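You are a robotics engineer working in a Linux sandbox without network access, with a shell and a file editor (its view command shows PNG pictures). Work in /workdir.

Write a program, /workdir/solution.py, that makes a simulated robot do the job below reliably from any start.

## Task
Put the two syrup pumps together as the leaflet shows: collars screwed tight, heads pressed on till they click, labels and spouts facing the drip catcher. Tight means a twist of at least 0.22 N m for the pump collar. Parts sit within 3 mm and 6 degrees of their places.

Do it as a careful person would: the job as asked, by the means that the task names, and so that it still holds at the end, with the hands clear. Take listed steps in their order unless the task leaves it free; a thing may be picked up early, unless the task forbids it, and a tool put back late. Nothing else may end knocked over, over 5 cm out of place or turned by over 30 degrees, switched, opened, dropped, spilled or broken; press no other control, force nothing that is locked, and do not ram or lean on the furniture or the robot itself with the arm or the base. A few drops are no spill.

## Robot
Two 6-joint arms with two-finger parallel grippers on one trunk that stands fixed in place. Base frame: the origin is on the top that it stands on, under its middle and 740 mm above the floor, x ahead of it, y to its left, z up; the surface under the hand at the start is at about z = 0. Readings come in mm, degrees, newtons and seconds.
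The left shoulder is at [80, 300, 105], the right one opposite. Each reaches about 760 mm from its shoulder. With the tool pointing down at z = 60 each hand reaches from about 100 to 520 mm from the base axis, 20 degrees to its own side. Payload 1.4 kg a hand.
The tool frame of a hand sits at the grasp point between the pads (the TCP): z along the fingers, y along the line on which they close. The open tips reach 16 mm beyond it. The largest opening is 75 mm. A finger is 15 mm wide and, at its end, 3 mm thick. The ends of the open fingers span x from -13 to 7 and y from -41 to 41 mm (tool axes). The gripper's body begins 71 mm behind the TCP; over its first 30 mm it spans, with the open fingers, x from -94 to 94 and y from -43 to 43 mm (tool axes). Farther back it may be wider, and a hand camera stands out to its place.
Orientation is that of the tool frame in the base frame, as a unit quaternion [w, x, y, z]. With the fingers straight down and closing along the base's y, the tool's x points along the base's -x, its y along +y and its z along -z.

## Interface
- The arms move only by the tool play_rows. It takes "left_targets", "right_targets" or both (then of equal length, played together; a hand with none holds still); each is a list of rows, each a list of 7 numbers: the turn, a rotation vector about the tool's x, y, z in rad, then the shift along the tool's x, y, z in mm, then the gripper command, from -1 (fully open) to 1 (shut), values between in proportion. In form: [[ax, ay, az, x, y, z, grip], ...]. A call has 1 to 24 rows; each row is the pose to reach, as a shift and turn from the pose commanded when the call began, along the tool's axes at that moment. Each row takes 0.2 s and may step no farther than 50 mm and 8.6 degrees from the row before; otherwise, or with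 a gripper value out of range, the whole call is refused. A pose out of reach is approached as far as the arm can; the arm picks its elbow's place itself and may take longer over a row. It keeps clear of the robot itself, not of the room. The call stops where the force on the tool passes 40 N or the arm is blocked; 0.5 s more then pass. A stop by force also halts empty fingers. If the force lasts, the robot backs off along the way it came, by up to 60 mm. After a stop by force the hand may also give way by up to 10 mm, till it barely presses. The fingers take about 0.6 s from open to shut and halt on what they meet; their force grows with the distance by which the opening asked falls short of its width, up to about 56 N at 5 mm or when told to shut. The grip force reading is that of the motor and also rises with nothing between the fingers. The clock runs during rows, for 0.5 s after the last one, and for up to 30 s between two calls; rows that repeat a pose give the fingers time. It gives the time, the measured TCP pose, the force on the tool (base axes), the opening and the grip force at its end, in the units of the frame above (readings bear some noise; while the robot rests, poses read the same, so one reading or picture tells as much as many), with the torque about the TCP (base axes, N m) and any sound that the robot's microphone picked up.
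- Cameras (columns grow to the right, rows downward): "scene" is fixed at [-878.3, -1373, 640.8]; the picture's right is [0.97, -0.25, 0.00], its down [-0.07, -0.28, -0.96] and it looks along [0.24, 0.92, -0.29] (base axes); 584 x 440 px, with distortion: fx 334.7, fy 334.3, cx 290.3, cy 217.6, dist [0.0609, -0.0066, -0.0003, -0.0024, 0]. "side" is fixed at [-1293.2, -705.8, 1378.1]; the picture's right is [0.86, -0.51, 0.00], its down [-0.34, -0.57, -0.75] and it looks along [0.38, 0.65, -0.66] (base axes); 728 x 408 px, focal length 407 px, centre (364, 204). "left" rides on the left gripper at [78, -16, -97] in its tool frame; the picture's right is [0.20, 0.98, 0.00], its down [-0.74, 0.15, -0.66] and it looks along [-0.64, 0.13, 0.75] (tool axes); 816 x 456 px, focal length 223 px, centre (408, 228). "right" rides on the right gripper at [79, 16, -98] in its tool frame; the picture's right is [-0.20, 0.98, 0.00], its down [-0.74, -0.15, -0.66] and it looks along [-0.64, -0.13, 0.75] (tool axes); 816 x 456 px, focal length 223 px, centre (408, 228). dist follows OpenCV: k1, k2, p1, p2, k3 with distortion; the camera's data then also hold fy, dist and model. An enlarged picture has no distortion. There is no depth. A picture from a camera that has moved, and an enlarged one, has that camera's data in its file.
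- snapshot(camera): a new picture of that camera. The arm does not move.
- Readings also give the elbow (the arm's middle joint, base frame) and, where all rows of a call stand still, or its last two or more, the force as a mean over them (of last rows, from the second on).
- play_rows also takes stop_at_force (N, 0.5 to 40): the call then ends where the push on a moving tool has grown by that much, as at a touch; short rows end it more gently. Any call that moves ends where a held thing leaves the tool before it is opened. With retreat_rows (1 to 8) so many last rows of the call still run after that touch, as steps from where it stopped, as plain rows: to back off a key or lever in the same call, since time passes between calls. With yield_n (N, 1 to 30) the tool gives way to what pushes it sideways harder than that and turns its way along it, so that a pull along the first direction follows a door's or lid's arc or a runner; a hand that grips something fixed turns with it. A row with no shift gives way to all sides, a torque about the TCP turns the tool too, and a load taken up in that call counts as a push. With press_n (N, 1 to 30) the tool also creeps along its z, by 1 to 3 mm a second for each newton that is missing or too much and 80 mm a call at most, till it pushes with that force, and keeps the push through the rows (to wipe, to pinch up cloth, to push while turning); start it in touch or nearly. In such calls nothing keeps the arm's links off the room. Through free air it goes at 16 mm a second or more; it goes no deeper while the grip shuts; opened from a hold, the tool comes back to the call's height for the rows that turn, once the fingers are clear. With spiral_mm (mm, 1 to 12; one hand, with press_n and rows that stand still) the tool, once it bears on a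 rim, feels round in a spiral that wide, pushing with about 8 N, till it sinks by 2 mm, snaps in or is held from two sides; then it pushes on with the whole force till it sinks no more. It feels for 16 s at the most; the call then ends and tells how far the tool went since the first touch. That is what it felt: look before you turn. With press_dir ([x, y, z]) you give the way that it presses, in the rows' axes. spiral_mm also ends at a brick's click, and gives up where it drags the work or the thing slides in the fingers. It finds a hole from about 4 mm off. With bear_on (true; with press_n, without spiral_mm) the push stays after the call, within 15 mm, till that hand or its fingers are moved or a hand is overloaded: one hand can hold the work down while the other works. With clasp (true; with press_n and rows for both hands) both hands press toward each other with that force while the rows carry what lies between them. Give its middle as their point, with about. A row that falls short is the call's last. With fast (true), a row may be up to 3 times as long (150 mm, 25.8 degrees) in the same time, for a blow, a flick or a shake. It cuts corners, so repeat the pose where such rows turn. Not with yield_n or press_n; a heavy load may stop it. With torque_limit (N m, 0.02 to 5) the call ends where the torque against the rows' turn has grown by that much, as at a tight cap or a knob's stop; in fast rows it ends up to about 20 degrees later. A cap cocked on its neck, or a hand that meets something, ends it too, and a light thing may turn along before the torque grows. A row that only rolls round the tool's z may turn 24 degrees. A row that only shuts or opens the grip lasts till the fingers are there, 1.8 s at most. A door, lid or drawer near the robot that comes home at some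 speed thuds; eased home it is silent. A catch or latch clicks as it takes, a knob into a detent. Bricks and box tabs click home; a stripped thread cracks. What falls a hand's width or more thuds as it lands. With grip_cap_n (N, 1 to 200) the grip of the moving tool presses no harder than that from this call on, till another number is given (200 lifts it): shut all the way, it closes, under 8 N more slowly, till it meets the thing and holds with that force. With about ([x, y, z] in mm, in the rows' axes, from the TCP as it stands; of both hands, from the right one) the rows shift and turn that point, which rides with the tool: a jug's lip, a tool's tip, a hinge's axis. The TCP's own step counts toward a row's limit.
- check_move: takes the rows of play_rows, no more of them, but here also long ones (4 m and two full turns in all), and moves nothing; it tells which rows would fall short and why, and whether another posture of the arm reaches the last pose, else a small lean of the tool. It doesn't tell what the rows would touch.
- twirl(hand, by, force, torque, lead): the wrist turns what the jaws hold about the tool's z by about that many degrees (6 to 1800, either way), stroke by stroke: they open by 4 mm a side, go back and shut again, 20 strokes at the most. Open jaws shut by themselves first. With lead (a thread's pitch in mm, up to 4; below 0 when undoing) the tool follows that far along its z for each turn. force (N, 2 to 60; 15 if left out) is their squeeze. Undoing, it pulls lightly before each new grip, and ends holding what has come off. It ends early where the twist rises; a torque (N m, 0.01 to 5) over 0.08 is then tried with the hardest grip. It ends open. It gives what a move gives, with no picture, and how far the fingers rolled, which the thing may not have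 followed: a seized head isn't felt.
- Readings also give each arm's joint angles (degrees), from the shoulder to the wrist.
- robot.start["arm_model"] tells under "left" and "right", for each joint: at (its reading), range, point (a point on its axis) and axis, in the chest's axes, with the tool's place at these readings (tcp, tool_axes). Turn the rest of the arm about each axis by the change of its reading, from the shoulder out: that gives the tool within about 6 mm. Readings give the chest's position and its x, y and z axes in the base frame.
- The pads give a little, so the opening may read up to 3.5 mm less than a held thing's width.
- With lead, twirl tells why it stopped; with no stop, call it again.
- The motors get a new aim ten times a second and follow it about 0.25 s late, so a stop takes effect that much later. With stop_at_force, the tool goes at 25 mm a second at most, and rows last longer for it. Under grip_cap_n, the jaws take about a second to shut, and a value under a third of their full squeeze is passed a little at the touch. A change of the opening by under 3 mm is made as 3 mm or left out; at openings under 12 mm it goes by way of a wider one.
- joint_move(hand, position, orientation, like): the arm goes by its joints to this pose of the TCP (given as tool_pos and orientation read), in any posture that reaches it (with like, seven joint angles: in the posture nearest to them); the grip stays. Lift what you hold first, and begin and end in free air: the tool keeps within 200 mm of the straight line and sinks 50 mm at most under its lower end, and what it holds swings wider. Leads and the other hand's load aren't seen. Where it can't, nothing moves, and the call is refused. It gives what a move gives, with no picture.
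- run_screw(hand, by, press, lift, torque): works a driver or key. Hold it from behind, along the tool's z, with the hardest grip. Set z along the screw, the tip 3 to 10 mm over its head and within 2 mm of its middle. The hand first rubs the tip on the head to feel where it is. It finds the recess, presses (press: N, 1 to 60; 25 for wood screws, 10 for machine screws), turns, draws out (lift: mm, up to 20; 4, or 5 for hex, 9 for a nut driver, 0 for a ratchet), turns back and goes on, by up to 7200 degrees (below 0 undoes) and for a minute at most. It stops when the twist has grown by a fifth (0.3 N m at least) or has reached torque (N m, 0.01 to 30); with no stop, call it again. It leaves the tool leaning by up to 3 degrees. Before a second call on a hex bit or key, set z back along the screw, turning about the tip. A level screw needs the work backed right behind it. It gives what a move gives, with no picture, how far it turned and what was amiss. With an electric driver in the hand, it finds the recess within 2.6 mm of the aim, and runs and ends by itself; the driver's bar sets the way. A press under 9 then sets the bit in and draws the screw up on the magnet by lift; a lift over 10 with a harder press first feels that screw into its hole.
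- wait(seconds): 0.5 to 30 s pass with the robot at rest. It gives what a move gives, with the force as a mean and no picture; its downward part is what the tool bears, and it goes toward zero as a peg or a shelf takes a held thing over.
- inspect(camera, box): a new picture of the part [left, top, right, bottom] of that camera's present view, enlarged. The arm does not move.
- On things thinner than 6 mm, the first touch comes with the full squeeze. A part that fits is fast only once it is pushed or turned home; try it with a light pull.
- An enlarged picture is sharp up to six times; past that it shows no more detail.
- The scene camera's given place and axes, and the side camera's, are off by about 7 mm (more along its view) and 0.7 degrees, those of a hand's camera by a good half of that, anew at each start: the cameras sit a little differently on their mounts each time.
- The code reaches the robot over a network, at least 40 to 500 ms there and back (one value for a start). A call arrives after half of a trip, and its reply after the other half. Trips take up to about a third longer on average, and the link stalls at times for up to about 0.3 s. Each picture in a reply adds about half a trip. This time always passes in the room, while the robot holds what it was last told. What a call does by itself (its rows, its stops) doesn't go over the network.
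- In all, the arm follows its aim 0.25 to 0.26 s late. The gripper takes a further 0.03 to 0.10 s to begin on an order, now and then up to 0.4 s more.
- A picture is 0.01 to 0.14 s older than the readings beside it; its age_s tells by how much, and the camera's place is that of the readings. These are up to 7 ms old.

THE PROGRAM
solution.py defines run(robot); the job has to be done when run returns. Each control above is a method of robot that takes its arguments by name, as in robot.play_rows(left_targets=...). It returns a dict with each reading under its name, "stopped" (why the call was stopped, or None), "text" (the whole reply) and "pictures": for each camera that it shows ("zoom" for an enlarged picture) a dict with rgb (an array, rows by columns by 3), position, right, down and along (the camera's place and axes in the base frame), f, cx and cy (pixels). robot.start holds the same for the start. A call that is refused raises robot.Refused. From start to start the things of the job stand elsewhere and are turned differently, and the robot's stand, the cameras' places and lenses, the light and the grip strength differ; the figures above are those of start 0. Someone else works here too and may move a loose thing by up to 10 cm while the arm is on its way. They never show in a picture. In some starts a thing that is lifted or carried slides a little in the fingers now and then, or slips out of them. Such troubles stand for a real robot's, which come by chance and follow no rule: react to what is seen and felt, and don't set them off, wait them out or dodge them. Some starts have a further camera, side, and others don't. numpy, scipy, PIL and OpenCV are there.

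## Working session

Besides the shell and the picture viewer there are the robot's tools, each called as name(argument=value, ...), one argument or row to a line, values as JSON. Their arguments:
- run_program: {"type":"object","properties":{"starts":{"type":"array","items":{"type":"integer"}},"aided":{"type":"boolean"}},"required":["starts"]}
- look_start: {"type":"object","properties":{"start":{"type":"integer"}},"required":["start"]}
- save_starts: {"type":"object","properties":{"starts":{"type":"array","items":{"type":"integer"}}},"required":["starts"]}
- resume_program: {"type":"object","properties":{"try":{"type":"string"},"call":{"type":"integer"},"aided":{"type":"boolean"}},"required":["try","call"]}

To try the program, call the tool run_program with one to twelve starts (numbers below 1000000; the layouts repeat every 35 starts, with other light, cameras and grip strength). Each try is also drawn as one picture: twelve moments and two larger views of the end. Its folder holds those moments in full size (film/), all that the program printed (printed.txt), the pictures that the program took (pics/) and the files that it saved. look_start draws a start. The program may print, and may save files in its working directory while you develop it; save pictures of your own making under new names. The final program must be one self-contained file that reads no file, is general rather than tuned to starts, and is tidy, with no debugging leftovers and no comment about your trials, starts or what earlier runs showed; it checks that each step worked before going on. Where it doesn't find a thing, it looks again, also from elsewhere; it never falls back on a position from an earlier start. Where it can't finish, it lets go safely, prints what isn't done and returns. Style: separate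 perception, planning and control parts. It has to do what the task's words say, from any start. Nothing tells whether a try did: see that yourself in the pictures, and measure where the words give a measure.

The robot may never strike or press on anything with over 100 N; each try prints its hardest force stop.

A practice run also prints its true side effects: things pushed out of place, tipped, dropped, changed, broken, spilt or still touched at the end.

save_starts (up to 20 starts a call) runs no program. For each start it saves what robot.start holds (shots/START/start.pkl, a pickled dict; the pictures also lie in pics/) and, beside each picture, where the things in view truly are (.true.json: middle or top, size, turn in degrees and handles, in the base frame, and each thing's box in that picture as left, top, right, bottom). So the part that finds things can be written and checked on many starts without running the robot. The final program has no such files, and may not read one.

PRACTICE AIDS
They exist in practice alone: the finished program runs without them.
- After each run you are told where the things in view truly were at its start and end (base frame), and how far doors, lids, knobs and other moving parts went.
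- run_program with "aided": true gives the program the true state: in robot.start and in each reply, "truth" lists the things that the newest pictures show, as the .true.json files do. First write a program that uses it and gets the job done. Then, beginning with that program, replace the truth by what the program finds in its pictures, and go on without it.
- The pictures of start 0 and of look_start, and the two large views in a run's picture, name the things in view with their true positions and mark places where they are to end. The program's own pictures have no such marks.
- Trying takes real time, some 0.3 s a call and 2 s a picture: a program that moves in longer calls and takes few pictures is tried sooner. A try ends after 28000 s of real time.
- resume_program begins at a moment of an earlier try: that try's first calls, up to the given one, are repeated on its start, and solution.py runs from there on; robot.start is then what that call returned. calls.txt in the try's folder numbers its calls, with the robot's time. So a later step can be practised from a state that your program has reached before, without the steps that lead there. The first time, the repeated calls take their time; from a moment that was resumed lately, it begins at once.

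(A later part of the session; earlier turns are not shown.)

```bash
cd /workdir && ls && wc -l src/*.py && cat build.sh && cat src/o_job.py
```

```text
ba0.py
ba1.py
bias.py
body1.py
body2.py
body3.py
body4.py
body5.py
build.sh
calls.py
coil0.py
coil1.py
dbg1.py
dbg2.py
dbg3.py
design.py
dev.py
devlog.py
dims.py
edit.py
exp1.py
exp2.py
exp3.py
exp4.py
exp5.py
exp6.py
exp7.py
exp8.py
exp9.py
fit1.py
ho.py
ho2.py
kin0.py
lab.py
mock.py
mont.py
old
pics
pl.py
refit.py
res.sh
runs
sb.sh
shapefit.py
shots
show.py
solution.py
src
start0
stats.py
summ.py
t.py
t1.py
t2.py
tfind.py
tplan.py
tr.py
   203 src/a_geometry.py
   287 src/b_shapes.py
   238 src/c_calibration.py
   160 src/d_fitting.py
   199 src/e_finding.py
   240 src/f_scene.py
   169 src/g_paths.py
   403 src/h_grasps.py
   197 src/k_arm.py
   201 src/l_rig.py
   176 src/m_skills.py
   131 src/n_fitting.py
   258 src/o_job.py
  2862 total
#!/bin/bash
# usage: build.sh [extra dev files]; without any, the note(...) lines are stripped
cd /workdir; python3 - "$@" <<'P'
import glob,sys,re
s='\n\n'.join(open(f).read() for f in sorted(glob.glob('src/[a-z]_*.py')))
if not sys.argv[1:]: s=re.sub(r'^ *note\(.*\n','',s,flags=re.M)
for f in sys.argv[1:]: s+='\n'+open(f).read()
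open('solution.py','w').write(s);compile(s,'solution.py','exec')
P
# ======================================================================================
# The job
# ======================================================================================

ATTEMPTS = 9
FITTINGS = {
    "jar": Fitting(entry=40, release=0, rest=0, slack=5),
    "barrel": Fitting(entry=134, release=35, rest=16.3, slack=12, over=("jar",), guide=60),
    "spring": Fitting(entry=149, release=137, rest=81.3, slack=5, over=("jar", "barrel"), spare=10),
    "plunger": Fitting(entry=149, release=114.2, rest=114.2, slack=12, over=("jar", "barrel")),
    "collar": Fitting(entry=189, release=129, rest=129, slack=5, over=("jar", "barrel", "plunger"), guide=27),
    "head": Fitting(entry=189, release=185, rest=185, slack=3, over=("jar", "collar", "plunger"), clicks=True),
}
CATCHER_OFFSET = 19.0


@dataclass
class Pump:
    """One pump: its jar's kind, that jar's socket on the stand, and the parts fitted so far with their heights."""
    jar: str
    socket: np.ndarray
    parts: dict = field(default_factory=dict)
    heights: dict = field(default_factory=dict)
    clicked: bool = False

    def kind(self, role):
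        return self.jar if role == "jar" else role

    def add(self, role, thing, seat, height):
        thing.pose, thing.fitted = seat @ shift(z=height), True
        self.parts[role], self.heights[role] = thing, height

    def remove(self, role):
        self.parts.pop(role).fitted = False


class Job:
    """The steps of the leaflet. Each one can be taken up again after a setback, and ends with a check."""

    def __init__(self, robot):
        self.rig = Rig(robot)
        self.scene, self.shunned, self.attempt = self.rig.scene, [], 0
        self.pumps = [Pump(jar, shift(x, SOCKET_Y, STAND_FLOOR)) for jar, x in zip(JARS, (-SOCKET_X, SOCKET_X))]

    def steps(self):
        steps = [("look over the table", self.rig.survey), ("put the drip catcher in its tray", self.fit_catcher)]
        for role, pump in itertools.product(FITTINGS, self.pumps):
            steps.append((f"fit the {pump.kind(role)}" + f" of the {pump.jar}" * (role != "jar"), partial(self.fit, pump, role)))
            if role == "collar":
                steps.append((f"tighten the collar of the {pump.jar}", partial(self.tighten, pump)))
        steps += [(f"set the head of the {pump.jar} right", partial(self.set_head, pump)) for pump in self.pumps]
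        return steps + [("take the hands clear", self.park)]

    def run(self):
        steps = self.steps()
        while steps and self.persist(steps[0][1]):
            steps.pop(0)
        if steps:
            self.persist(self.park)
            print("Not done: " + "; ".join(name for name, _ in steps) + ".")
        else:
            print("Both pumps are assembled.")

    def persist(self, step):
        """Tries a step till it works, and sets things in order after each setback; tells whether it worked."""
        self.shunned, mislaid = [], []
        for attempt in range(ATTEMPTS):
            self.attempt = attempt
            try:
                if attempt:
                    self.free_hands()
                while mislaid:
                    self.rig.search_around(mislaid.pop())
                step()
                return True
            except Setback as setback:
                print(f"Setback: {setback}.")
                note('SETBACK %s' % setback + _tb.format_exc()[-700:])
                if isinstance(setback, Mislaid) and not setback.thing.fitted:
                    mislaid.append(setback.thing)
        return False

    def free_hands(self):
        for arm in sorted(self.rig.arms.values(), key=lambda arm: arm.held is not None):
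            if arm.held and not arm.held.fitted:
                put_aside(self.rig, self.rig.free_arm(arm.hand))
            elif arm.grip > 0:
                release(arm)
            self.rig.withdraw(arm)

    def park(self):
        self.free_hands()
        for arm in self.rig.arms.values():
            self.rig.park(arm)

    def loose(self, kind):
        """The things of a kind that aren't fitted yet; the table is searched again if none is known."""
        for searched in range(2):
            things = [thing for thing in self.scene.of(kind) if not thing.fitted]
            if things:
                return things
            if not searched:
                self.rig.search_everywhere(4)
        raise Setback(f"no {kind} can be found")

    @property
    def stand(self):
        return self.loose("stand")[0]

    def fit_catcher(self):
        """Lays the catcher on the tray's rim, where the fingers have room, and pushes it till it drops in."""
        stand, catcher = self.stand, (self.scene.of("catcher") or self.loose("catcher"))[0]
        for _ in range(4):
            local = Body(catcher.shape, inverse(stand.pose) @ catcher.pose)
            x, y = local.middle[:2] - (0, TRAY_Y)
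            note('catcher at %.1f %.1f top %.1f yaw %.1f' % (x, y, local.bounds[1][2], yaw_of(local.pose)))
            if abs(x) < 4 and abs(y) < 4 and local.bounds[1][2] < STAND_FLOOR + CATCHER_TOP + 3.2:
                catcher.fitted = True
                return
            if abs(x) > 12 or not -30 < y < 4 or abs(wrap(yaw_of(local.pose), 180)) > 12 or catcher.is_tumbled:
                self.lay_catcher(stand, catcher)
                continue
            heading, (half, gap) = ((90 * np.sign(x), (80, abs(x))) if abs(x) > 2.5 and y > -5 else (0, (27, abs(y))))
            way = shift(0, TRAY_Y, TRAY_RIM + 3) @ pose(turn(2, heading)) @ shift(y=-half - gap - SHOVE_GAP)
            shove(self.rig, catcher, stand, way, gap + SHOVE_GAP - 5)
            self.rig.confirm(stand, 1.0, 1.0)
            for guess in (shift(0, TRAY_Y, STAND_FLOOR), local.pose):
                catcher.pose = stand.pose @ guess
                if self.rig.confirm(catcher, 3.0, 2.0, 2.5).shown:
                    break
            else:
                raise Mislaid(catcher, "the catcher isn't in its tray")
        raise Setback("the catcher doesn't drop into its tray")

    def lay_catcher(self, stand, catcher):
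        on_rim = shift(0, TRAY_Y - CATCHER_OFFSET, TRAY_RIM)
        arm, goal = bring(self.rig, catcher, Place(plumb(stand.pose @ on_rim), final=True, spare=9), self.shunned)
        on_rim = inverse(plumb(stand.pose)) @ goal
        for gap in (20, 10):
            self.rig.measure_held(arm)
            find_stand(self.rig, arm, stand)
            goal = plumb(stand.pose) @ on_rim
            arm.settle(moved(goal, UP * gap) @ inverse(arm.load))
        arm.lower(moved(goal, UP * -3) @ inverse(arm.load), 1.5, steered=5)
        release(arm, 9)
        catcher.pose = goal
        self.rig.withdraw(arm)

    def seat(self, pump):
        """The frame at the foot of a pump, as far as it is known."""
        socket = self.stand.pose @ pump.socket
        return upright(*(pump.parts["jar"].pose if pump.parts else socket)[:3, 3], yaw_of(socket))

    def locate(self, pump, roles, arm):
        """The frame at the foot of a pump, with its axis through the top of the last of some parts as an arm sees it."""
        if not roles:
            find_stand(self.rig, arm, self.stand)
        seat, spread, fits = self.seat(pump), 2.0, []
        for role in roles:
            part, height = pump.parts[role], pump.heights[role]
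            part.pose = upright(*seat[:2, 3], seat[2, 3] + height, yaw_of(part.pose))
            fits.append(self.rig.measure(arm, part, spread, 2.0, 0.7))
            if fits[-1].shown:
                top = apply(part.pose, UP * part.shape.high[2])
                seat, spread = upright(*top - UP * (part.shape.high[2] + height), yaw_of(seat)), 0.7
        if fits and all(fit.refuted for fit in fits):
            raise Mislaid(self.stand, f"the {pump.jar} isn't where it was")
        return seat

    def fit(self, pump, role):
        in_doubt = role in pump.parts
        if not in_doubt:
            self.place(pump, role)
        self.check(pump, role, in_doubt)

    def place(self, pump, role):
        """Fetches a part and puts it onto its seat. One that slips right over its seat may have fallen into it."""
        fitting, seat = FITTINGS[role], self.seat(pump)
        things = sorted(self.loose(pump.kind(role)), key=lambda thing: norm(thing.middle - seat[:3, 3]))
        thing = things[self.attempt // 3 % len(things)]
        arm, goal = bring(self.rig, thing, fitting.place(seat), self.shunned)
        try:
            seat = insert(self.rig, arm, goal, partial(self.locate, pump, fitting.over), fitting)
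        except Mislaid as setback:
            if setback.thing is thing:
                pump.add(role, thing, seat, fitting.rest)
            raise
        pump.clicked = fitting.clicks
        release(arm, fitting.spare)
        pump.add(role, thing, seat, HEAD_HOME if pump.clicked else fitting.rest)
        self.rig.withdraw(arm)

    def check(self, pump, role, in_doubt):
        """Makes sure that a part rests on its seat; one that doesn't counts as loose again."""
        thing, fitting, seat = pump.parts[role], FITTINGS[role], self.seat(pump)
        if role == "spring":
            arm = self.rig.look_at(apply(seat, UP * 152), [], distance=130.0, elevations=(84, 90))
            if arm:
                self.locate(pump, ("barrel",), arm)
                self.rig.measure(arm, thing, 0.7, 2.0, 0.7)
            return
        fit = self.rig.confirm(thing, 1.5, 3.0, 1.5)
        error = difference(thing.pose, seat @ shift(z=pump.heights[role]))
        note('rests %s %s' % (thing.kind, error))
        if not fit.shown and (in_doubt or fit.refuted):
            pump.remove(role)
            raise Mislaid(thing, f"the {thing.kind} isn't on its seat")
        if norm(error[3:5]) > 6 or error[5] > max(fitting.slack, 5) and role != "head":
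            pump.remove(role)
            raise Setback(f"the {thing.kind} hasn't gone all the way in")
        if role == "jar":
            self.check_label(pump)

    def check_label(self, pump):
        jar = pump.parts["jar"]
        jar.label_known = False
        self.rig.read_label(jar)
        if abs(wrap(yaw_of(jar.pose) - yaw_of(self.stand.pose))) > 45:
            pump.remove("jar")
            raise Setback(f"the label of the {jar.kind} doesn't face the catcher")

    def tighten(self, pump):
        collar, jar = pump.parts["collar"], pump.parts["jar"]
        screw(self.rig, collar, jar, self.shunned)
        self.rig.confirm(collar, 1.0, 3.0, 1.0)
        self.rig.confirm(jar, 1.0)
        pump.heights["collar"] = collar.pose[2, 3] - jar.pose[2, 3]
        note('tight at %.1f' % pump.heights["collar"])
        if pump.heights["collar"] > COLLAR_TIGHT + 2:
            raise Setback("the collar binds before the end of its thread")

    def set_head(self, pump):
        """Sees to it that a head has clicked and that its spout points at the catcher."""
        head = pump.parts["head"]
        for _ in range(3):
            if not self.rig.confirm(head, 1.5, 3.0, 1.0).shown:
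                raise Setback("the head can't be seen")
            seat = upright(*head.pose[:2, 3], self.seat(pump)[2, 3], yaw_of(self.stand.pose))
            note('head %s' % difference(head.pose, seat))
            if pump.clicked and abs(wrap(yaw_of(head.pose) - yaw_of(seat))) < 3:
                return
            move = Planner(self.scene, self.rig.models, head).nudge(upright(*head.pose[:3, 3], yaw_of(seat)), self.shunned)
            if move is None:
                raise Setback("there is no room to take hold of the head")
            self.shunned.append(move)
            arm = take(self.rig, head, move)
            self.rig.measure_held(arm)
            arm.settle(upright(*head.pose[:3, 3], yaw_of(seat)) @ inverse(arm.load), 0.6)
            if not pump.clicked:
                arm.clicked = False
                pump.clicked = press_home(arm, seat)
            release(arm)
            self.rig.withdraw(arm)
        raise Setback("the head doesn't click and face the catcher")


def run(robot):
    Job(robot).run()
```

```bash
cd /workdir && cat src/f_scene.py src/l_rig.py
```

```text
# ======================================================================================
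# Perception: the things on the table
# ======================================================================================

JARS = ("brown jar", "honey jar")
LEAST_SHARE = 0.68


@dataclass(eq=False)
class Thing(Body):
    """A body of a known kind.

    fitted: it has reached its place in the assembly. label_known: its frame has the label on the -y side.
    """
    kind: str
    fitted: bool = False
    label_known: bool = False

    @property
    def is_tumbled(self):
        return abs(lean_of(self.pose) - LOOKS[self.kind].tilts[0]) > 10

    @property
    def is_standing_jar(self):
        return self.kind in JARS and not self.is_tumbled


def heading_axes(frame):
    """Axes whose z is vertical and whose x is the level direction across the frame's z."""
    across = np.cross(UP, frame[:3, 2]) if 20 < lean_of(frame) < 160 else frame[:3, 0] * (1, 1, 0)
    return np.column_stack([unit(across), np.cross(UP, unit(across)), UP])


def loose_freedom(thing, spread, height, lean):
    """Likely motions of a thing that rests near its pose: spread and height in mm, lean in degrees."""
    lying, is_round = 20 < lean_of(thing.pose) < 160, LOOKS[thing.kind].period == 0
    spin = 0.0 if is_round and not lying else min(np.degrees(1.3 * spread / thing.shape.radius), 10)
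    return freedom([lean, 0.0 if is_round and lying else lean, spin], [spread, spread, height], heading_axes(thing.pose))


def overlap(first, second):
    """How deep the first body reaches into the second, taken without its hollows."""
    if norm(first.middle - second.middle) > first.shape.radius + second.shape.radius:
        return 0.0
    points = apply(inverse(second.pose), np.vstack([first.points, first.middle]))
    return -min(solid.distance(points).min() for solid in second.shape.solids)


def nearest_views(views, body, count):
    showing = [view for view in views if view.inside(*view.project(body.middle), border=-20)]
    return sorted(showing, key=lambda view: norm(view.eye - body.middle) / view.focal)[:count]


def label_votes(jar, views, occluders):
    """For each of a jar's four sides: how much of it the views show, and how much of that shows a label's edge."""
    spots = np.array([[(x, LABEL[0, 1], edge + way * step) for x in np.linspace(-15, 15, 8)
                       for edge, way in ((LABEL[0, 2], 1), (LABEL[2, 2], -1))] for step in (5.0, -6.0)])
    votes = np.zeros((4, 2))
    for side, view in itertools.product(range(4), views):
        frame = jar.pose @ pose(turn(2, 90 * side))
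        points = apply(frame, spots.reshape(-1, 3))
        pixels, depth = view.project(points)
        seen = view.inside(pixels, depth)
        for other in (*view.own_hand(), *view.robot, *occluders):
            seen[seen] = ~other.hides(points[seen], view.eye, 3.0)
        seen, facing = seen.reshape(2, -1).all(0), -frame[:3, 1] @ unit(view.eye - points.mean(0))
        if facing > 0.15 and seen.sum() > 3:
            column, row = np.round(pixels.reshape(2, -1, 2)[:, seen]).astype(int).transpose(2, 0, 1)
            within, beside = smoothed(view, 1)[row, column, 2] + 6
            weight = seen.mean() * min(facing * view.focal / depth.mean() * 4, 1) ** 2
            votes[side] += weight * np.array([1, np.mean(within > 1.6 * beside)])
    return votes


def dark_floor_width(barrel, view):
    """How wide the black floor of a barrel's bore shows from above; a spring in the bore hides its edge."""
    ticks = np.arange(-15, 15, 0.2)
    floor = np.stack(np.meshgrid(ticks, ticks, [BORE_FLOOR]), -1)[:, :, 0]
    pixels = np.float32(view.project(apply(barrel.pose, floor))[0])
    bright = np.log(cv2.remap(smoothed(view, 2), pixels, None, cv2.INTER_LINEAR, borderValue=(255,) * 3).mean(-1) + 8)
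    dark = ndimage.binary_opening(bright < np.percentile(bright, 2) + 0.3, iterations=6)
    return 2 * 0.2 * cv2.minEnclosingCircle(np.float32(np.argwhere(dark)))[1] if dark.any() else 0.0


class Scene:
    """All that is known to be on the table.

    lost: things whose places aren't known any more. unsure: regions to keep out of till they are found.
    """

    def __init__(self):
        self.things, self.lost, self.unsure, self.clutter, self.extent = [], [], [], None, None

    def of(self, *kinds):
        return [thing for thing in self.things if thing.kind in kinds]

    def others(self, *things):
        return [other for other in self.things if other not in things]

    def obstacles(self, *without):
        return self.others(*without) + ROBOT_BASE + self.unsure + ([self.clutter] if self.clutter else [])

    def missing(self):
        return [kind for kind in ("stand", *HOLDS) if len(self.of(kind)) < LOOKS[kind].count]

    def move(self, thing, frame):
        """Gives a thing a new pose; what has been fitted to the stand goes along with it."""
        for part in self.things if thing.kind == "stand" else ():
            if part.fitted:
                part.pose = frame @ inverse(thing.pose) @ part.pose
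        thing.pose = frame

    def forget(self, thing):
        if thing in self.things:
            self.things.remove(thing)
            self.lost.append(thing)

    def _add(self, found):
        """Takes in a thing that was found, as one that had been lost if there is one of its kind."""
        for thing in [thing for thing in self.lost if thing.kind == found.kind][:1]:
            self.lost.remove(thing)
            self.move(thing, found.pose)
            found, thing.label_known = thing, False
        self.things.append(found)
        if self.clutter:
            local = Body(found.shape, inverse(self.clutter.pose) @ found.pose)
            self.clutter.shape = self.clutter.shape.without([local])

    def evidence(self, views, area=WORK_AREA):
        evidence = Evidence(views, self.of("leaflet", *JARS), area)
        for thing in self.things:
            evidence.explain(thing)
        return evidence

    def _guesses(self, kind, evidence, tilts):
        guesses = [guess for tilt in tilts for guess in evidence.candidates(kind, tilt, 4 + 3 * LOOKS[kind].count)]
        if kind == "plunger":
            sockets = [drainer.pose @ shift(DRAINER_SOCKET_X, 0, DRAINER_FLOOR) for drainer in self.of("drainer")]
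            guesses = [(0.5, socket) for socket in sockets] + [
                guess for guess in guesses if all(norm((guess[1] - socket)[:2, 3]) > 20 for socket in sockets)]
        return [(score, Thing(SHAPES[kind], frame, kind)) for score, frame in sorted(guesses, key=lambda guess: -guess[0])]

    def _refined(self, guess, views, any_way_up):
        """The guess fitted to the views, and its support as a share of what is usual."""
        look, views = LOOKS[guess.kind], nearest_views(views, guess, 9)
        height, lean = {"barrel": (4, 5), "head": (5, 3)}.get(guess.kind, (2.5, 0.3))
        if any_way_up and guess.kind in HOLDS:
            height, lean = height + RANDOM.uniform(0, 6), lean + RANDOM.uniform(0, 9)
        for spread, needed in ((np.clip(guess.shape.radius / 10, 4, 12), 0.55), (3, 0)):
            fit = fit_pose(guess, loose_freedom(guess, spread, height, lean), views, self.things, most=100)
            guess, support = replace(guess, pose=fit.pose), fit.support / look.support * (fit.seen > 30)
            if support < needed:
                break
        return guess, support

    def _has_room(self, thing, others):
        nested = (("plunger", "drainer"), ("drainer", "plunger"))
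        return all(overlap(thing, other) < 4 and norm(thing.middle - other.middle) > 10 for other in others
                   if (thing.kind, other.kind) not in nested and not (thing.kind == "stand" and other.fitted))

    def _best_apart(self, found, count):
        """The best of the found things that leave room for each other and for the known ones."""
        chosen = []
        for _, support, thing in sorted(found, key=lambda entry: -entry[0]):
            if support > LEAST_SHARE and len(chosen) < count and self._has_room(thing, self.things + [c for _, c in chosen]):
                chosen.append((support, thing))
        return chosen

    def _search(self, kind, evidence, views, any_way_up):
        """Adds the things of a kind that are missing, as far as the views show them."""
        look, missing, found = LOOKS[kind], LOOKS[kind].count - len(self.of(kind)), []
        guesses = self._guesses(kind, evidence, look.tilts if any_way_up else look.tilts[:1])
        for attempt, share in enumerate((0, 1 / 2, 1 / 4, 3 / 4, 0, 1 / 2)):
            for score, guess in guesses:
                spin = share * (720 if guess.is_tumbled and kind in JARS else look.period)
                jitter = RANDOM.normal(size=6) * (0, 0, 3, 2, 2, 0) * attempt + (0, 0, spin, 0, 0, 0)
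                pivot = guess.pose[:3, 3] if kind == "head" else guess.middle
                thing, support = self._refined(replace(guess, pose=displaced(guess.pose, pivot, jitter)), views, any_way_up)
                found.append((support + 0.6 * score, support, thing))
            chosen = self._best_apart(found, missing)
            sure = [thing for support, thing in chosen if support > 1]
            if kind == "leaflet" or (len(sure) == missing and kind not in JARS):
                break
            guesses = guesses[:1] if sure and kind in JARS else [
                (score, guess) for score, guess in guesses if score > 0.5 * guesses[0][0]
                and all(norm(guess.middle - thing.middle) > thing.shape.radius for thing in sure)]
        for support, thing in chosen:
            note('found %s s%.2f lean %.0f at %s' % (kind, support, lean_of(thing.pose), thing.middle))
            self._add(thing)
            evidence.explain(thing)

    def take_stock(self, kinds, views, area=WORK_AREA, any_way_up=False):
        """Searches the views for the things of some kinds that are missing."""
        evidence = self.evidence(views, area)
        for kind in kinds:
            if len(self.of(kind)) < LOOKS[kind].count:
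                self._search(kind, evidence, views, any_way_up)

    def _is_gone(self, thing, views):
        fit = fit_pose(thing, loose_freedom(thing, 3, 2.5, 1.5), nearest_views(views, thing, 6), self.others(thing), most=100)
        return fit.seen > 50 and fit.support < 0.8 * LOOKS[thing.kind].support

    def update(self, views, area):
        """Brings what is known of an area up to date with new views."""
        doubted = [thing for thing in self.of(*list(LOOKS)[1:]) if not thing.fitted
                   and (np.clip(thing.middle[:2], *area) == thing.middle[:2]).all() and self._is_gone(thing, views)]
        for thing in doubted:
            self.forget(thing)
        note('doubted %s' % [thing.kind for thing in doubted])
        self.take_stock(list(LOOKS)[1:], views, area, any_way_up=True)
        for thing in doubted:
            if thing in self.lost and self._has_room(thing, self.things):
                self.lost.remove(thing)
                self.things.append(thing)
        for jar in self.of(*JARS):
            self.face_label(jar, views)
        self.unsure = []

    def face_label(self, jar, views):
        """Turns a jar's frame so that the label is on its -y side; tells whether that side is known."""
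        if not jar.label_known:
            seen, labelled = label_votes(jar, views, self.others(jar)).T
            scores = np.minimum(seen, 1.5) * (labelled / (seen + 1e-6) - 0.45)
            second, first = np.argsort(scores)[-2:]
            note('label %s %s %s' % (jar.kind, seen, labelled))
            if scores[first] - scores[second] > 0.3:
                jar.pose, jar.label_known = jar.pose @ pose(turn(2, 90 * first)), True
        return jar.label_known

    def table_level(self, views):
        """How high some views place the feet of the known things."""
        fits = [fit_pose(thing, loose_freedom(thing, 3, 3, 0.3), nearest_views(views, thing, 6), self.others(thing))
                for thing in self.of(*JARS, "drainer", "stand", "catcher")]
        return np.median([0.0] + [fit.pose[2, 3] for fit in fits if fit.support > 0.35 and fit.seen > 100])

    def map_the_rest(self, views):
        """Notes what else lies about, and how far the parts are spread over the table."""
        self.clutter = self.evidence(views).clutter()
        places = np.array([thing.middle[:2] for thing in self.things if thing.kind in HOLDS] + [[150, 0], [400, 0]])
        self.extent = np.array([[120, places[:, 1].min()], [min(places[:, 0].max(), 520), places[:, 1].max()]])
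# ======================================================================================
# Control: both arms among the things
# ======================================================================================

SURVEY_POSTURES = np.array([[20, -25, 127, 35, 37, 86], [16, -9, 110, 59, 50, 110], [-6, 23, 29, 79, 112, 111],
                            [-81, 3, 98, 76, 48, 109], [-54, -20, 87, 77, 101, -101], [3, -11, 109, 79, 133, -101],
                            [53, -2, 94, 75, 134, -96], [19, -11, 112, 73, 135, -102]], float)
PARKED = np.array([-50.0, -28.0, 75.0, 55.0, 90.0, 0.0])
UNSEEN = Body(Shape([box((420, 900), span(900), (0, 285))]), shift())
UNSURE = Shape([lathe((0, 130), (JAR_TOP, 130))])


class Rig:
    """The two arms and the scene: travelling clear of things, and measuring where things are."""

    def __init__(self, robot):
        self.calibration, self.scene = Calibration(), Scene()
        self.models = self.calibration.models
        self.arms = {hand: Arm(robot, self.models[hand]) for hand in HANDS}

    def space(self, arm):
        obstacles = self.scene.obstacles(arm.held) + self.arms[OTHER[arm.hand]].bodies()
        if not self.scene.things:
            return Space(arm.model, obstacles + [UNSEEN], arm.opening, floor=CRUISE_HEIGHT)
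        if arm.held is None:
            return Space(arm.model, obstacles, arm.opening)
        return Space(arm.model, obstacles, arm.opening, Body(arm.held.shape, arm.load), keep_level=arm.held.is_standing_jar)

    def travel(self, arm, joints):
        path = self.space(arm).route(arm.joints, joints) if np.isfinite(joints).all() else None
        if path is None:
            raise Unreachable(f"there is no clear way for the {arm.hand} arm")
        arm.follow(path)

    def travel_to(self, arm, tool):
        self.travel(arm, arm.model.motor_angles(tool))

    def withdraw(self, arm):
        """Takes an empty hand straight back, or up where that leads clearer of things."""
        space, start = self.space(arm), arm.tool
        ways = np.array([blend(start, moved(start @ shift(z=-back * APPROACH), UP * up * APPROACH), np.linspace(0.1, 1, 8))
                         for back, up in ((1, 0), (0.7, 0.7), (0, 1), (0.5, 0), (0, 0.5))])
        room = space.clearance(space.postures(ways))
        if space.clearance(arm.joints[None])[0] < PATH_MARGIN and room.min(1).max() > -20:
            arm.line(ways[np.argmax(room.min(1) + 0.1 * room.mean(1) + (3, 0, 0, 0, 0)), -1])

    def park(self, arm):
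        if not arm.is_at(PARKED):
            self.travel(arm, PARKED)

    def parked_bodies(self, hand):
        return arm_bodies(hand, PARKED, self.models[hand].tool(PARKED), FULL_OPENING)

    def free_arm(self, hand):
        """The arm of a hand, once the other one is out of its way, unless that is holding something out to it."""
        if not self.arms[OTHER[hand]].held:
            self.park(self.arms[OTHER[hand]])
        return self.arms[hand]

    def view(self, arm, box=None):
        view = arm.view(box)
        view.robot = ROBOT_BASE + link_bodies(arm.hand, arm.joints) + self.arms[OTHER[arm.hand]].bodies()
        return view

    def close_up(self, arm, points, pad):
        """An enlarged picture of some points with room around them, as far as the camera has them in view."""
        local = apply(inverse(arm.tool @ arm.model.mount()), points)
        depth = np.maximum(local[:, 2:], 20.0)
        pixels, room = local[:, :2] / depth * WIDE_FOCAL + WIDE_SIZE / 2, pad / depth * WIDE_FOCAL
        low, high = (np.clip(side, 0, WIDE_SIZE) for side in ((pixels - room).min(0), (pixels + room).max(0)))
        size = WIDE_SIZE * max(((high - low) / WIDE_SIZE).max(), 1 / 6)
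        corner = np.clip((low + high - size) / 2, 0, WIDE_SIZE - size)
        return self.view(arm, np.round([*corner, *corner + size]).astype(int))

    def look_at(self, point, occluders, **wishes):
        """Brings a hand's camera to where it shows a point; returns that arm, or None."""
        options = [(cost + arm.is_at(PARKED) / 2, arm.hand, joints) for arm in self.arms.values()
                   for cost, joints in viewpoints(self.space(arm), arm.joints, point, occluders, **wishes)]
        for _, hand, joints in sorted(options, key=lambda option: option[0])[:4]:
            with suppress(Setback):
                self.travel(self.free_arm(hand), joints)
                return self.arms[hand]
        return None

    def look_around(self, spot, count):
        """Wide views of a spot on the table, from some sides."""
        views = []
        for azimuth in RANDOM.uniform(0, 360) + np.linspace(0, 360, count, endpoint=False):
            arm = self.look_at(np.append(spot, 10.0), self.scene.of("leaflet"), facing=turn(2, azimuth)[:, 0],
                               distance=290.0, elevations=(50, 80))
            views += [self.view(arm)] if arm else []
        return views

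    def sweep(self):
        """Wide views of the whole table, from both hands."""
        views = []
        for hand in HANDS:
            arm = self.free_arm(hand) if self.scene.things else self.arms[hand]
            for posture in SURVEY_POSTURES:
                if not self.scene.things or self.space(arm).clearance(posture[None])[0] > PATH_MARGIN:
                    with suppress(Setback):
                        self.travel(arm, posture)
                        views.append(self.view(arm))
            self.park(arm)
        return views

    def survey(self):
        """Looks over the table with both hands, calibrates the arms by it and finds the things."""
        for hand, arm in self.arms.items():
            arm.line(pose(turn(1, -25) @ TOOL_DOWN, (340, 300 * SIDE[hand], 235)), 30.0)
        views, kinds = self.sweep(), list(LOOKS)
        for view in views:
            self.calibration.add(view)
        self.calibration.solve()
        self.scene.take_stock(kinds[:3], views)
        self.scene.take_stock(kinds[3:6], views)
        for hand in HANDS:
            self.calibration.lower(hand, self.scene.table_level([view for view in views if view.hand == hand]))
        for thing in self.scene.things:
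            thing.pose = moved(thing.pose, (0, 0, -thing.pose[2, 3]))
        self.scene.take_stock(kinds[1:], views)
        self.scene.map_the_rest(views)
        for jar in self.scene.of(*JARS):
            self.scene.face_label(jar, views)
        note('survey missing %s' % self.scene.missing())

    def search_around(self, lost):
        """Looks for a thing around its last place, and for whatever else has moved there."""
        spot = lost.middle[:2]
        self.scene.forget(lost)
        self.scene.unsure = [Body(UNSURE, shift(*spot))]
        views = self.look_around(spot, 4)
        self.scene.update(views, np.clip(spot + [[-200], [200]], *WORK_AREA))
        note('searched around %s: missing %s' % (spot, self.scene.missing()))

    def search_everywhere(self, count):
        """Looks over the whole table again, and from near by at some spots of it."""
        views = self.sweep()
        for y in np.linspace(*self.scene.extent[:, 1], count):
            views += self.look_around(RANDOM.uniform((150, y - 80), (500, y + 80)), 2)
        self.scene.update(views, WORK_AREA)
        self.scene.map_the_rest(views)
        note('searched everywhere: missing %s' % self.scene.missing())

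    def read_label(self, jar):
        """Looks at the sides of a standing jar till it is clear which one has the label."""
        views = []
        for _ in range(6):
            votes = label_votes(jar, views, self.scene.others(jar))
            for side in np.argsort(np.minimum(votes[:, 0], 1.5) - 2 * np.minimum(votes[:, 1], 1)):
                frame = jar.pose @ pose(turn(2, 90 * side))
                arm = self.look_at(apply(frame, LABEL[:4].mean(0)), self.scene.things, facing=-frame[:3, 1],
                                   elevations=(10, 55))
                if arm:
                    views.append(self.view(arm))
                    break
            if self.scene.face_label(jar, views):
                break

    def measure(self, arm, thing, spread=3.0, height=2.0, lean=None):
        """Measures a resting thing anew, near where it is taken to be; returns the fit that a close-up gives."""
        views, fits = [self.close_up(arm, thing.points, 6 + 2 * spread)], []
        lean = lean or (2.0 if thing.kind in ("barrel", "plunger") or thing.is_tumbled else 0.4)
        other, occluders = self.arms[OTHER[arm.hand]], self.scene.others(thing)
        if other.held is thing:
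            height, lean, occluders = spread, spread, occluders + other.bodies()
        for looseness in (1, 2.5):
            motions = loose_freedom(thing, spread * looseness, height * looseness ** 0.5, lean * looseness)
            fits.append(fit_pose(thing, motions, views, occluders))
            note('measure', thing, fits[-1], views, self.scene.others(thing))
            if fits[0].support > GOOD_SUPPORT:
                break
        fit = max(fits, key=lambda fit: fit.support + 0.03 * (fit is fits[0]))
        if fit.shown:
            self.scene.move(thing, fit_coil(fit.pose, views[0], 1 + lean) if thing.kind == "spring" else fit.pose)
        return fit

    def confirm(self, thing, *wishes):
        """Measures a resting thing with a camera that is near it, else from elsewhere; returns the best fit."""
        top = np.append(thing.middle[:2], thing.bounds[1][2] + 2)
        fits = [self.measure(arm, thing, *wishes) for arm in self.arms.values() if norm(arm.eye - top) < 220]
        for azimuth in RANDOM.uniform(0, 360) + np.array([0, 180]):
            if not any(fit.shown for fit in fits):
                arm = self.look_at(top, self.scene.others(thing), facing=turn(2, azimuth)[:, 0], distance=170.0)
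                fits += [self.measure(arm, thing, *wishes)] if arm else []
        return max(fits, key=lambda fit: (fit.shown, fit.seen > 60, fit.support), default=Fit(thing.pose, 0.0, 0))

    def measure_held(self, arm):
        """Measures how the held thing sits between the fingers."""
        thing, fits = arm.held, []
        views = [self.close_up(arm, thing.points, 12.0)]
        for looseness in (1.0, 3.0, 7.0):
            motions = freedom([1.0, 2.5 * looseness, 1.0], [1.2 * looseness, 0.6, 1.2 * looseness], arm.tool[:3, :3])
            fits.append(fit_pose(thing, motions, views, self.scene.others(thing), apply(arm.tool, PAD)))
            note('held', thing, fits[-1], views, self.scene.others(thing), arm.tool)
            if fits[-1].support > GOOD_SUPPORT + 0.08 * (looseness == 1):
                break
        fit = max(fits, key=lambda fit: fit.support + 0.03 * (fit is fits[0]))
        if fit.shown:
            thing.pose = fit_coil(fit.pose, views[0], 5.0) if thing.kind == "spring" else fit.pose
            arm.load = inverse(arm.tool) @ thing.pose
```

```bash
cd /workdir && cat src/m_skills.py src/n_fitting.py
```

```text
# ======================================================================================
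# Control: picking, placing and pushing
# ======================================================================================

SQUEEZE = {"catcher": 25, "brown jar": 40, "honey jar": 40, "barrel": 25, "spring": 12, "plunger": 25, "collar": 35, "head": 35}


def grip(arm, thing, tool, hold):
    """Goes straight to a tool pose and shuts the fingers on a thing."""
    arm.line(tool, 8.0)
    arm.settle(tool)
    arm.shut(SQUEEZE[thing.kind])
    note('gripped %.1f of %.1f miss %.1f' % (arm.opening, hold.width, arm.miss(tool)))
    if not -4.5 < arm.opening - hold.width < 2.5:
        raise Mislaid(thing, f"the fingers missed the {thing.kind}")


def release(arm, spare=SPARE_OPENING):
    arm.relax()
    arm.open(arm.opening + 2 + spare)


def approach(rig, thing, move):
    """Brings the open hand of a move near a thing, and measures the thing on the way; returns the arm."""
    arm, planned = rig.free_arm(move.hand), thing.middle
    arm.open(move.grasp.hold.width + SPARE_OPENING)
    rig.travel_to(arm, thing.pose @ move.grasp.pose @ shift(z=-APPROACH))
    if not rig.measure(arm, thing).shown:
        raise Mislaid(thing, f"the {thing.kind} isn't where it was")
    if norm(thing.middle - planned) > 14:
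        raise Setback(f"the {thing.kind} has been moved")
    arm.settle(thing.pose @ move.grasp.pose @ shift(z=-APPROACH / 2), 1.5)
    if rig.measure(arm, thing, 1.0, 1.0).refuted:
        raise Mislaid(thing, f"the {thing.kind} isn't where it was")
    return arm


def take(rig, thing, move):
    """Takes hold of a thing with the grasp of a move; returns the arm."""
    arm = approach(rig, thing, move)
    grip(arm, thing, thing.pose @ move.grasp.pose, move.grasp.hold)
    arm.held, arm.hold, arm.load = thing, move.grasp.hold, inverse(arm.tool) @ thing.pose
    return arm


def lift(rig, arm):
    arm.line(moved(arm.tool, UP * lift_to_free(rig.scene, arm.held)), 8.0)
    rig.measure_held(arm)


def hand_over(rig, giver, move):
    """Holds the held thing out to the other hand, which takes it; returns that hand's arm."""
    rig.travel_to(giver, move.place.pose @ move.grasp.pose)
    rig.measure_held(giver)
    taker = take(rig, giver.held, move.onward)
    giver.held = None
    giver.open(giver.opening + SPARE_OPENING)
    giver.line(giver.tool @ shift(z=-APPROACH))
    rig.measure_held(taker)
    rig.park(giver)
    return taker


def carry(rig, arm, place):
    """Brings the held thing over a place; returns the pose that the thing is to have there."""
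    thing = arm.held
    grasps = alike_grasps(thing.kind, Grasp(inverse(arm.load), arm.hold))
    tool = Planner(rig.scene, rig.models, thing, grasps).best_tool(place, arm.hand)
    if tool is None:
        raise Unreachable(f"the {thing.kind} can't be put down as it is held")
    rig.travel_to(arm, moved(tool, UP * place.rise))
    return tool @ arm.load


def set_down(rig, arm, place):
    """Puts the held thing on the table."""
    thing, goal = arm.held, carry(rig, arm, place)
    rig.measure_held(arm)
    arm.settle(moved(goal, UP * 10) @ inverse(arm.load), 1.5)
    arm.lower(moved(goal, UP * -8) @ inverse(arm.load), 1.5, steered=12)
    release(arm)
    thing.pose = goal
    rig.withdraw(arm)
    if not rig.confirm(thing).shown:
        raise Mislaid(thing, f"the {thing.kind} didn't stay where it was put")


def put_aside(rig, arm):
    """Puts the held thing on the nearest free spot that suits the way it is held, else down where it is."""
    thing = arm.held
    arm.relax()
    with suppress(Unreachable):
        lift(rig, arm)
    for any_way_up in (False, True):
        spots = itertools.islice(Planner(rig.scene, rig.models, thing).free_spots(any_way_up), 120)
        for spot in sorted(spots, key=lambda spot: norm((spot.pose - thing.pose)[:2, 3])):
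            with suppress(Unreachable):
                return set_down(rig, arm, spot)
    with suppress(Unreachable):
        arm.lower(moved(arm.tool, UP * -thing.points[:, 2].min()), 1.5, step=6.0)
    release(arm)
    raise Mislaid(thing, f"there was no good place to put the {thing.kind} down")


def shove(rig, thing, landmark, way, length):
    """Pushes a thing with the shut fingertips; way is the frame, on a landmark thing, along whose y they go."""
    plan = best_shove(rig.scene, rig.models, thing, landmark.pose @ way, length)
    if plan is None:
        raise Setback(f"there is no room to push the {thing.kind}")
    arm, local_tool = rig.free_arm(plan[0]), inverse(landmark.pose) @ plan[1]
    arm.open(FULL_OPENING)
    rig.travel_to(arm, plan[1] @ shift(z=-APPROACH))
    if rig.measure(arm, landmark).refuted:
        raise Mislaid(landmark, f"the {landmark.kind} isn't where it was")
    arm.shut(10)
    tool, ahead = landmark.pose @ local_tool, unit((landmark.pose @ way)[:3, 1] * (1, 1, 0))
    arm.line(moved(tool, UP * LIFT))
    if arm.lower(tool, steered=0, step=5.0) > 3:
        raise Setback(f"the fingers don't get down beside the {thing.kind}")
    for gone in np.arange(3, length + 9, 3):
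        arm.through(moved(tool, ahead * gone)[None])
        note('  shove %.0f at %s strain %s' % (gone, apply(inverse(landmark.pose), apply(arm.tool, PAD)), arm.force()))
        if (arm.tool - tool)[:3, 3] @ ahead > length or arm.force() @ ahead > 4:
            break
    arm.relax()
    arm.line(moved(arm.tool, -8 * ahead) @ shift(z=-APPROACH))
    arm.open(FULL_OPENING)


def push_free(rig, thing):
    """Pushes a thing that is too far off or hemmed in toward where it can be gripped."""
    push = Planner(rig.scene, rig.models, thing).freeing_push()
    if push is None:
        raise Setback(f"there is no way to bring the {thing.kind} to its place")
    way, length = push
    note('push %s along %s by %.0f' % (thing.kind, way[:3, 1], length))
    shove(rig, thing, thing, inverse(thing.pose) @ way, length + SHOVE_GAP / 2)
    thing.pose = moved(thing.pose, way[:3, 1] * length)
    if not rig.confirm(thing, 5.0).shown:
        raise Mislaid(thing, f"the {thing.kind} didn't go where it was pushed")


def choose_move(rig, thing, goal, shunned):
    """The next move toward a goal, or None. It is added to the shunned ones, in case it goes wrong."""
    planner = Planner(rig.scene, rig.models, thing)
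    if not planner.can_reach(goal):
        raise Setback(f"no hand can get the {thing.kind} into its place")
    for _ in range(8):
        move = planner.next_move(goal, shunned)
        if move is None:
            break
        shunned.append(move)
        if planner.can_carry(move, rig.parked_bodies(OTHER[move.hand])):
            return move
    return None


def bring(rig, thing, goal, shunned):
    """Brings a thing over its place in the assembly; returns the arm and the pose that the thing is to have."""
    for _ in range(6):
        if thing.is_standing_jar and not thing.label_known:
            rig.read_label(thing)
        move = choose_move(rig, thing, goal, shunned)
        if move is None:
            push_free(rig, thing)
            continue
        note('move %s %s tilt %.0f final %s' % (thing.kind, move.hand, lean_of(move.grasp.pose @ pose(TOOL_DOWN)), move.place.final))
        arm = take(rig, thing, move)
        lift(rig, arm)
        if move.onward:
            arm, move = hand_over(rig, arm, move), move.onward
        if move.place.final:
            return arm, carry(rig, arm, goal)
        set_down(rig, arm, move.place)
        shunned.pop()
    raise Setback(f"there is no good grasp to fit the {thing.kind} with")
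# ======================================================================================
# Control: fitting, screwing and pressing
# ======================================================================================

THREAD_PITCH, COLLAR_TIGHT, TIGHT_TWIST, HEAD_HOME = 4.0, 123.8, 0.36, 176.5


@dataclass(frozen=True)
class Fitting:
    """How a part goes down onto its seat; heights are those of the part's foot in the seat's frame.

    It first meets the seat at entry, is let go at release and comes to rest at rest. It counts as in
    when it has come within slack of release. Its point at the height guide has to be steered best,
    toward the top of the last of the parts in over.
    """
    entry: float
    release: float
    rest: float
    slack: float
    over: tuple = ()
    guide: float = 0.0
    spare: float = SPARE_OPENING
    clicks: bool = False

    def place(self, seat):
        return Place(seat @ shift(z=self.rest), self.release - self.rest, self.entry + 14 - self.rest, True, self.spare)


def trial_offsets(toward):
    """Sideways offsets to try in turn, first along the camera's line of sight, where pictures tell least."""
    ahead = unit(toward * (1, 1, 0))
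    steps = [(0, 0), (0, 0), (2.2, 0), (-2.2, 0), (4.4, 0), (-4.4, 0), (0, 1.8), (0, -1.8)]
    return [along * ahead + across * np.cross(UP, ahead) for along, across in steps]


def find_stand(rig, arm, stand):
    """Measures the stand below the held part; where that hides it, the hand steps aside for the picture."""
    fits = [rig.measure(arm, stand, 2.0)]
    start, aside = arm.tool, unit(np.cross(UP, stand.middle - arm.eye))
    for offset in (aside * side * way + UP * rise for way, rise in ((65, 10), (90, 40)) for side in (1, -1)):
        space, way = rig.space(arm), blend(start, moved(start, offset), np.linspace(0.2, 1, 5))
        room = min(space.clearance(arm.joints[None])[0] - 1, 6)
        if not fits[-1].shown and space.clearance(space.postures(way)).min() > room:
            arm.line(way[-1])
            fits.append(rig.measure(arm, stand, 2.0))
            arm.line(start)
    if not fits[-1].shown and any(fit.refuted for fit in fits):
        raise Mislaid(stand, "the stand isn't where it was")


def press_home(arm, seat):
    """Presses the held head straight down, harder and harder; tells whether it clicked."""
    tool, point = seat @ inverse(arm.load), apply(arm.load, (0, 0, 10))
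    for force in range(4, 37, 2):
        if arm.clicked:
            arm.line(seat @ shift(z=HEAD_HOME) @ inverse(arm.load), 6.0)
            break
        arm.through(arm.level_with(tool)[None], 6.0, (0, 0, -force), point)
        note('  press %.0f at %s strain %s' % (force, difference(arm.held.pose, seat), arm.force()))
    return arm.clicked


def sink(arm, seat, fitting):
    """Lowers the held part from above its seat, wiggling it where it sticks; tells whether it went in."""
    thing, guide = arm.held, apply(arm.load, (0, 0, fitting.guide))
    foot = fitting.release - 3 * (fitting.release == fitting.rest)
    tool = seat @ shift(z=foot) @ inverse(arm.load)
    left, before = arm.lower(tool, steered=fitting.entry + 1 - foot, point=guide), np.inf
    while thing.pose[2, 3] - seat[2, 3] > fitting.release + fitting.slack:
        if before - left < 2.5:
            return False
        arm.wiggle()
        left, before = arm.lower(tool, 4.5, point=guide), left
    return True


def insert(rig, arm, goal, locate_seat, fitting):
    """Brings the held part onto the seat that locate_seat measures; returns the seat, turned as the goal is."""
    thing = arm.held
    for offset in trial_offsets(thing.middle - arm.eye):
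        for gap in (12.0, 7.0):
            rig.measure_held(arm)
            seat = moved(upright(*locate_seat(arm)[:3, 3], yaw_of(goal)), offset)
            arm.settle(seat @ shift(z=fitting.entry + gap) @ inverse(arm.load), 0.8, apply(arm.load, (0, 0, fitting.guide)))
        note('over %s %s' % (thing.kind, difference(thing.pose, seat)))
        arm.clicked = False
        if sink(arm, seat, fitting) and (not fitting.clicks or press_home(arm, seat)):
            note('in %s %s' % (thing.kind, difference(thing.pose, seat)))
            return seat
        note('blocked %s %s' % (thing.kind, difference(thing.pose, seat)))
        arm.relax()
        arm.line(seat @ shift(z=fitting.entry + 13 + 12 * fitting.clicks) @ inverse(arm.load), 6.0)
    raise Setback(f"the {thing.kind} doesn't go in")


def turn_collar(arm, first, axis, angle, free_angle, twists):
    """One clockwise stroke from a tool pose; returns the angle turned and whether the collar has got tight.

    It goes in small steps beyond free_angle. twists gathers the torques, whose median is the running friction.
    """
    turned, rise = 0.0, 0.0
    while turned < angle and rise < TIGHT_TWIST:
        turned = min(turned + (9 if turned < free_angle and rise < 0.1 else 3 if rise < 0.2 else 1.5), angle)
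        arm.through(spun(first, axis, -turned)[None], force=(0, 0, -3))
        rise = arm.twist - min(np.median(twists), 0.2)
        twists.append(arm.twist)
        note('  turn %.1f got %.1f strain %s T %.2f rise %.2f' % (turned, -difference(arm.tool, first)[2], arm.force(), arm.twist, rise))
    return turned, rise >= TIGHT_TWIST


def screw(rig, collar, jar, shunned):
    """Turns a collar clockwise, stroke by stroke, till the torque rises as at the end of its thread."""
    plan = best_stroke(rig.models, rig.scene.obstacles(collar), collar, shunned)
    if plan is None:
        raise Setback("there is no room to turn the collar")
    (move, angle), twists = plan, [0.08] * 3
    shunned.append(move)
    note('stroke %s tilt %.0f angle %.0f' % (move.hand, lean_of(move.grasp.pose @ pose(TOOL_DOWN)), angle))
    arm = approach(rig, collar, move)
    rig.measure(arm, jar, 1.5)
    for _ in range(int(1100 / angle) + 1):
        first, axis = plumb(collar.pose) @ move.grasp.pose, collar.pose[:3, 3]
        grip(arm, collar, first, move.grasp.hold)
        free_angle = (axis[2] - jar.pose[2, 3] - COLLAR_TIGHT - 1.5) / THREAD_PITCH * 360
        turned, tight = turn_collar(arm, first, axis, angle, free_angle, twists)
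        release(arm)
        if tight:
            return rig.withdraw(arm)
        arm.through(np.array([spun(first, axis, -back) for back in np.linspace(turned, 0, 12)]), 16.0)
        rig.measure(arm, collar, 1.5, 2.0, 1.0)
    raise Setback("the collar doesn't get tight")
```

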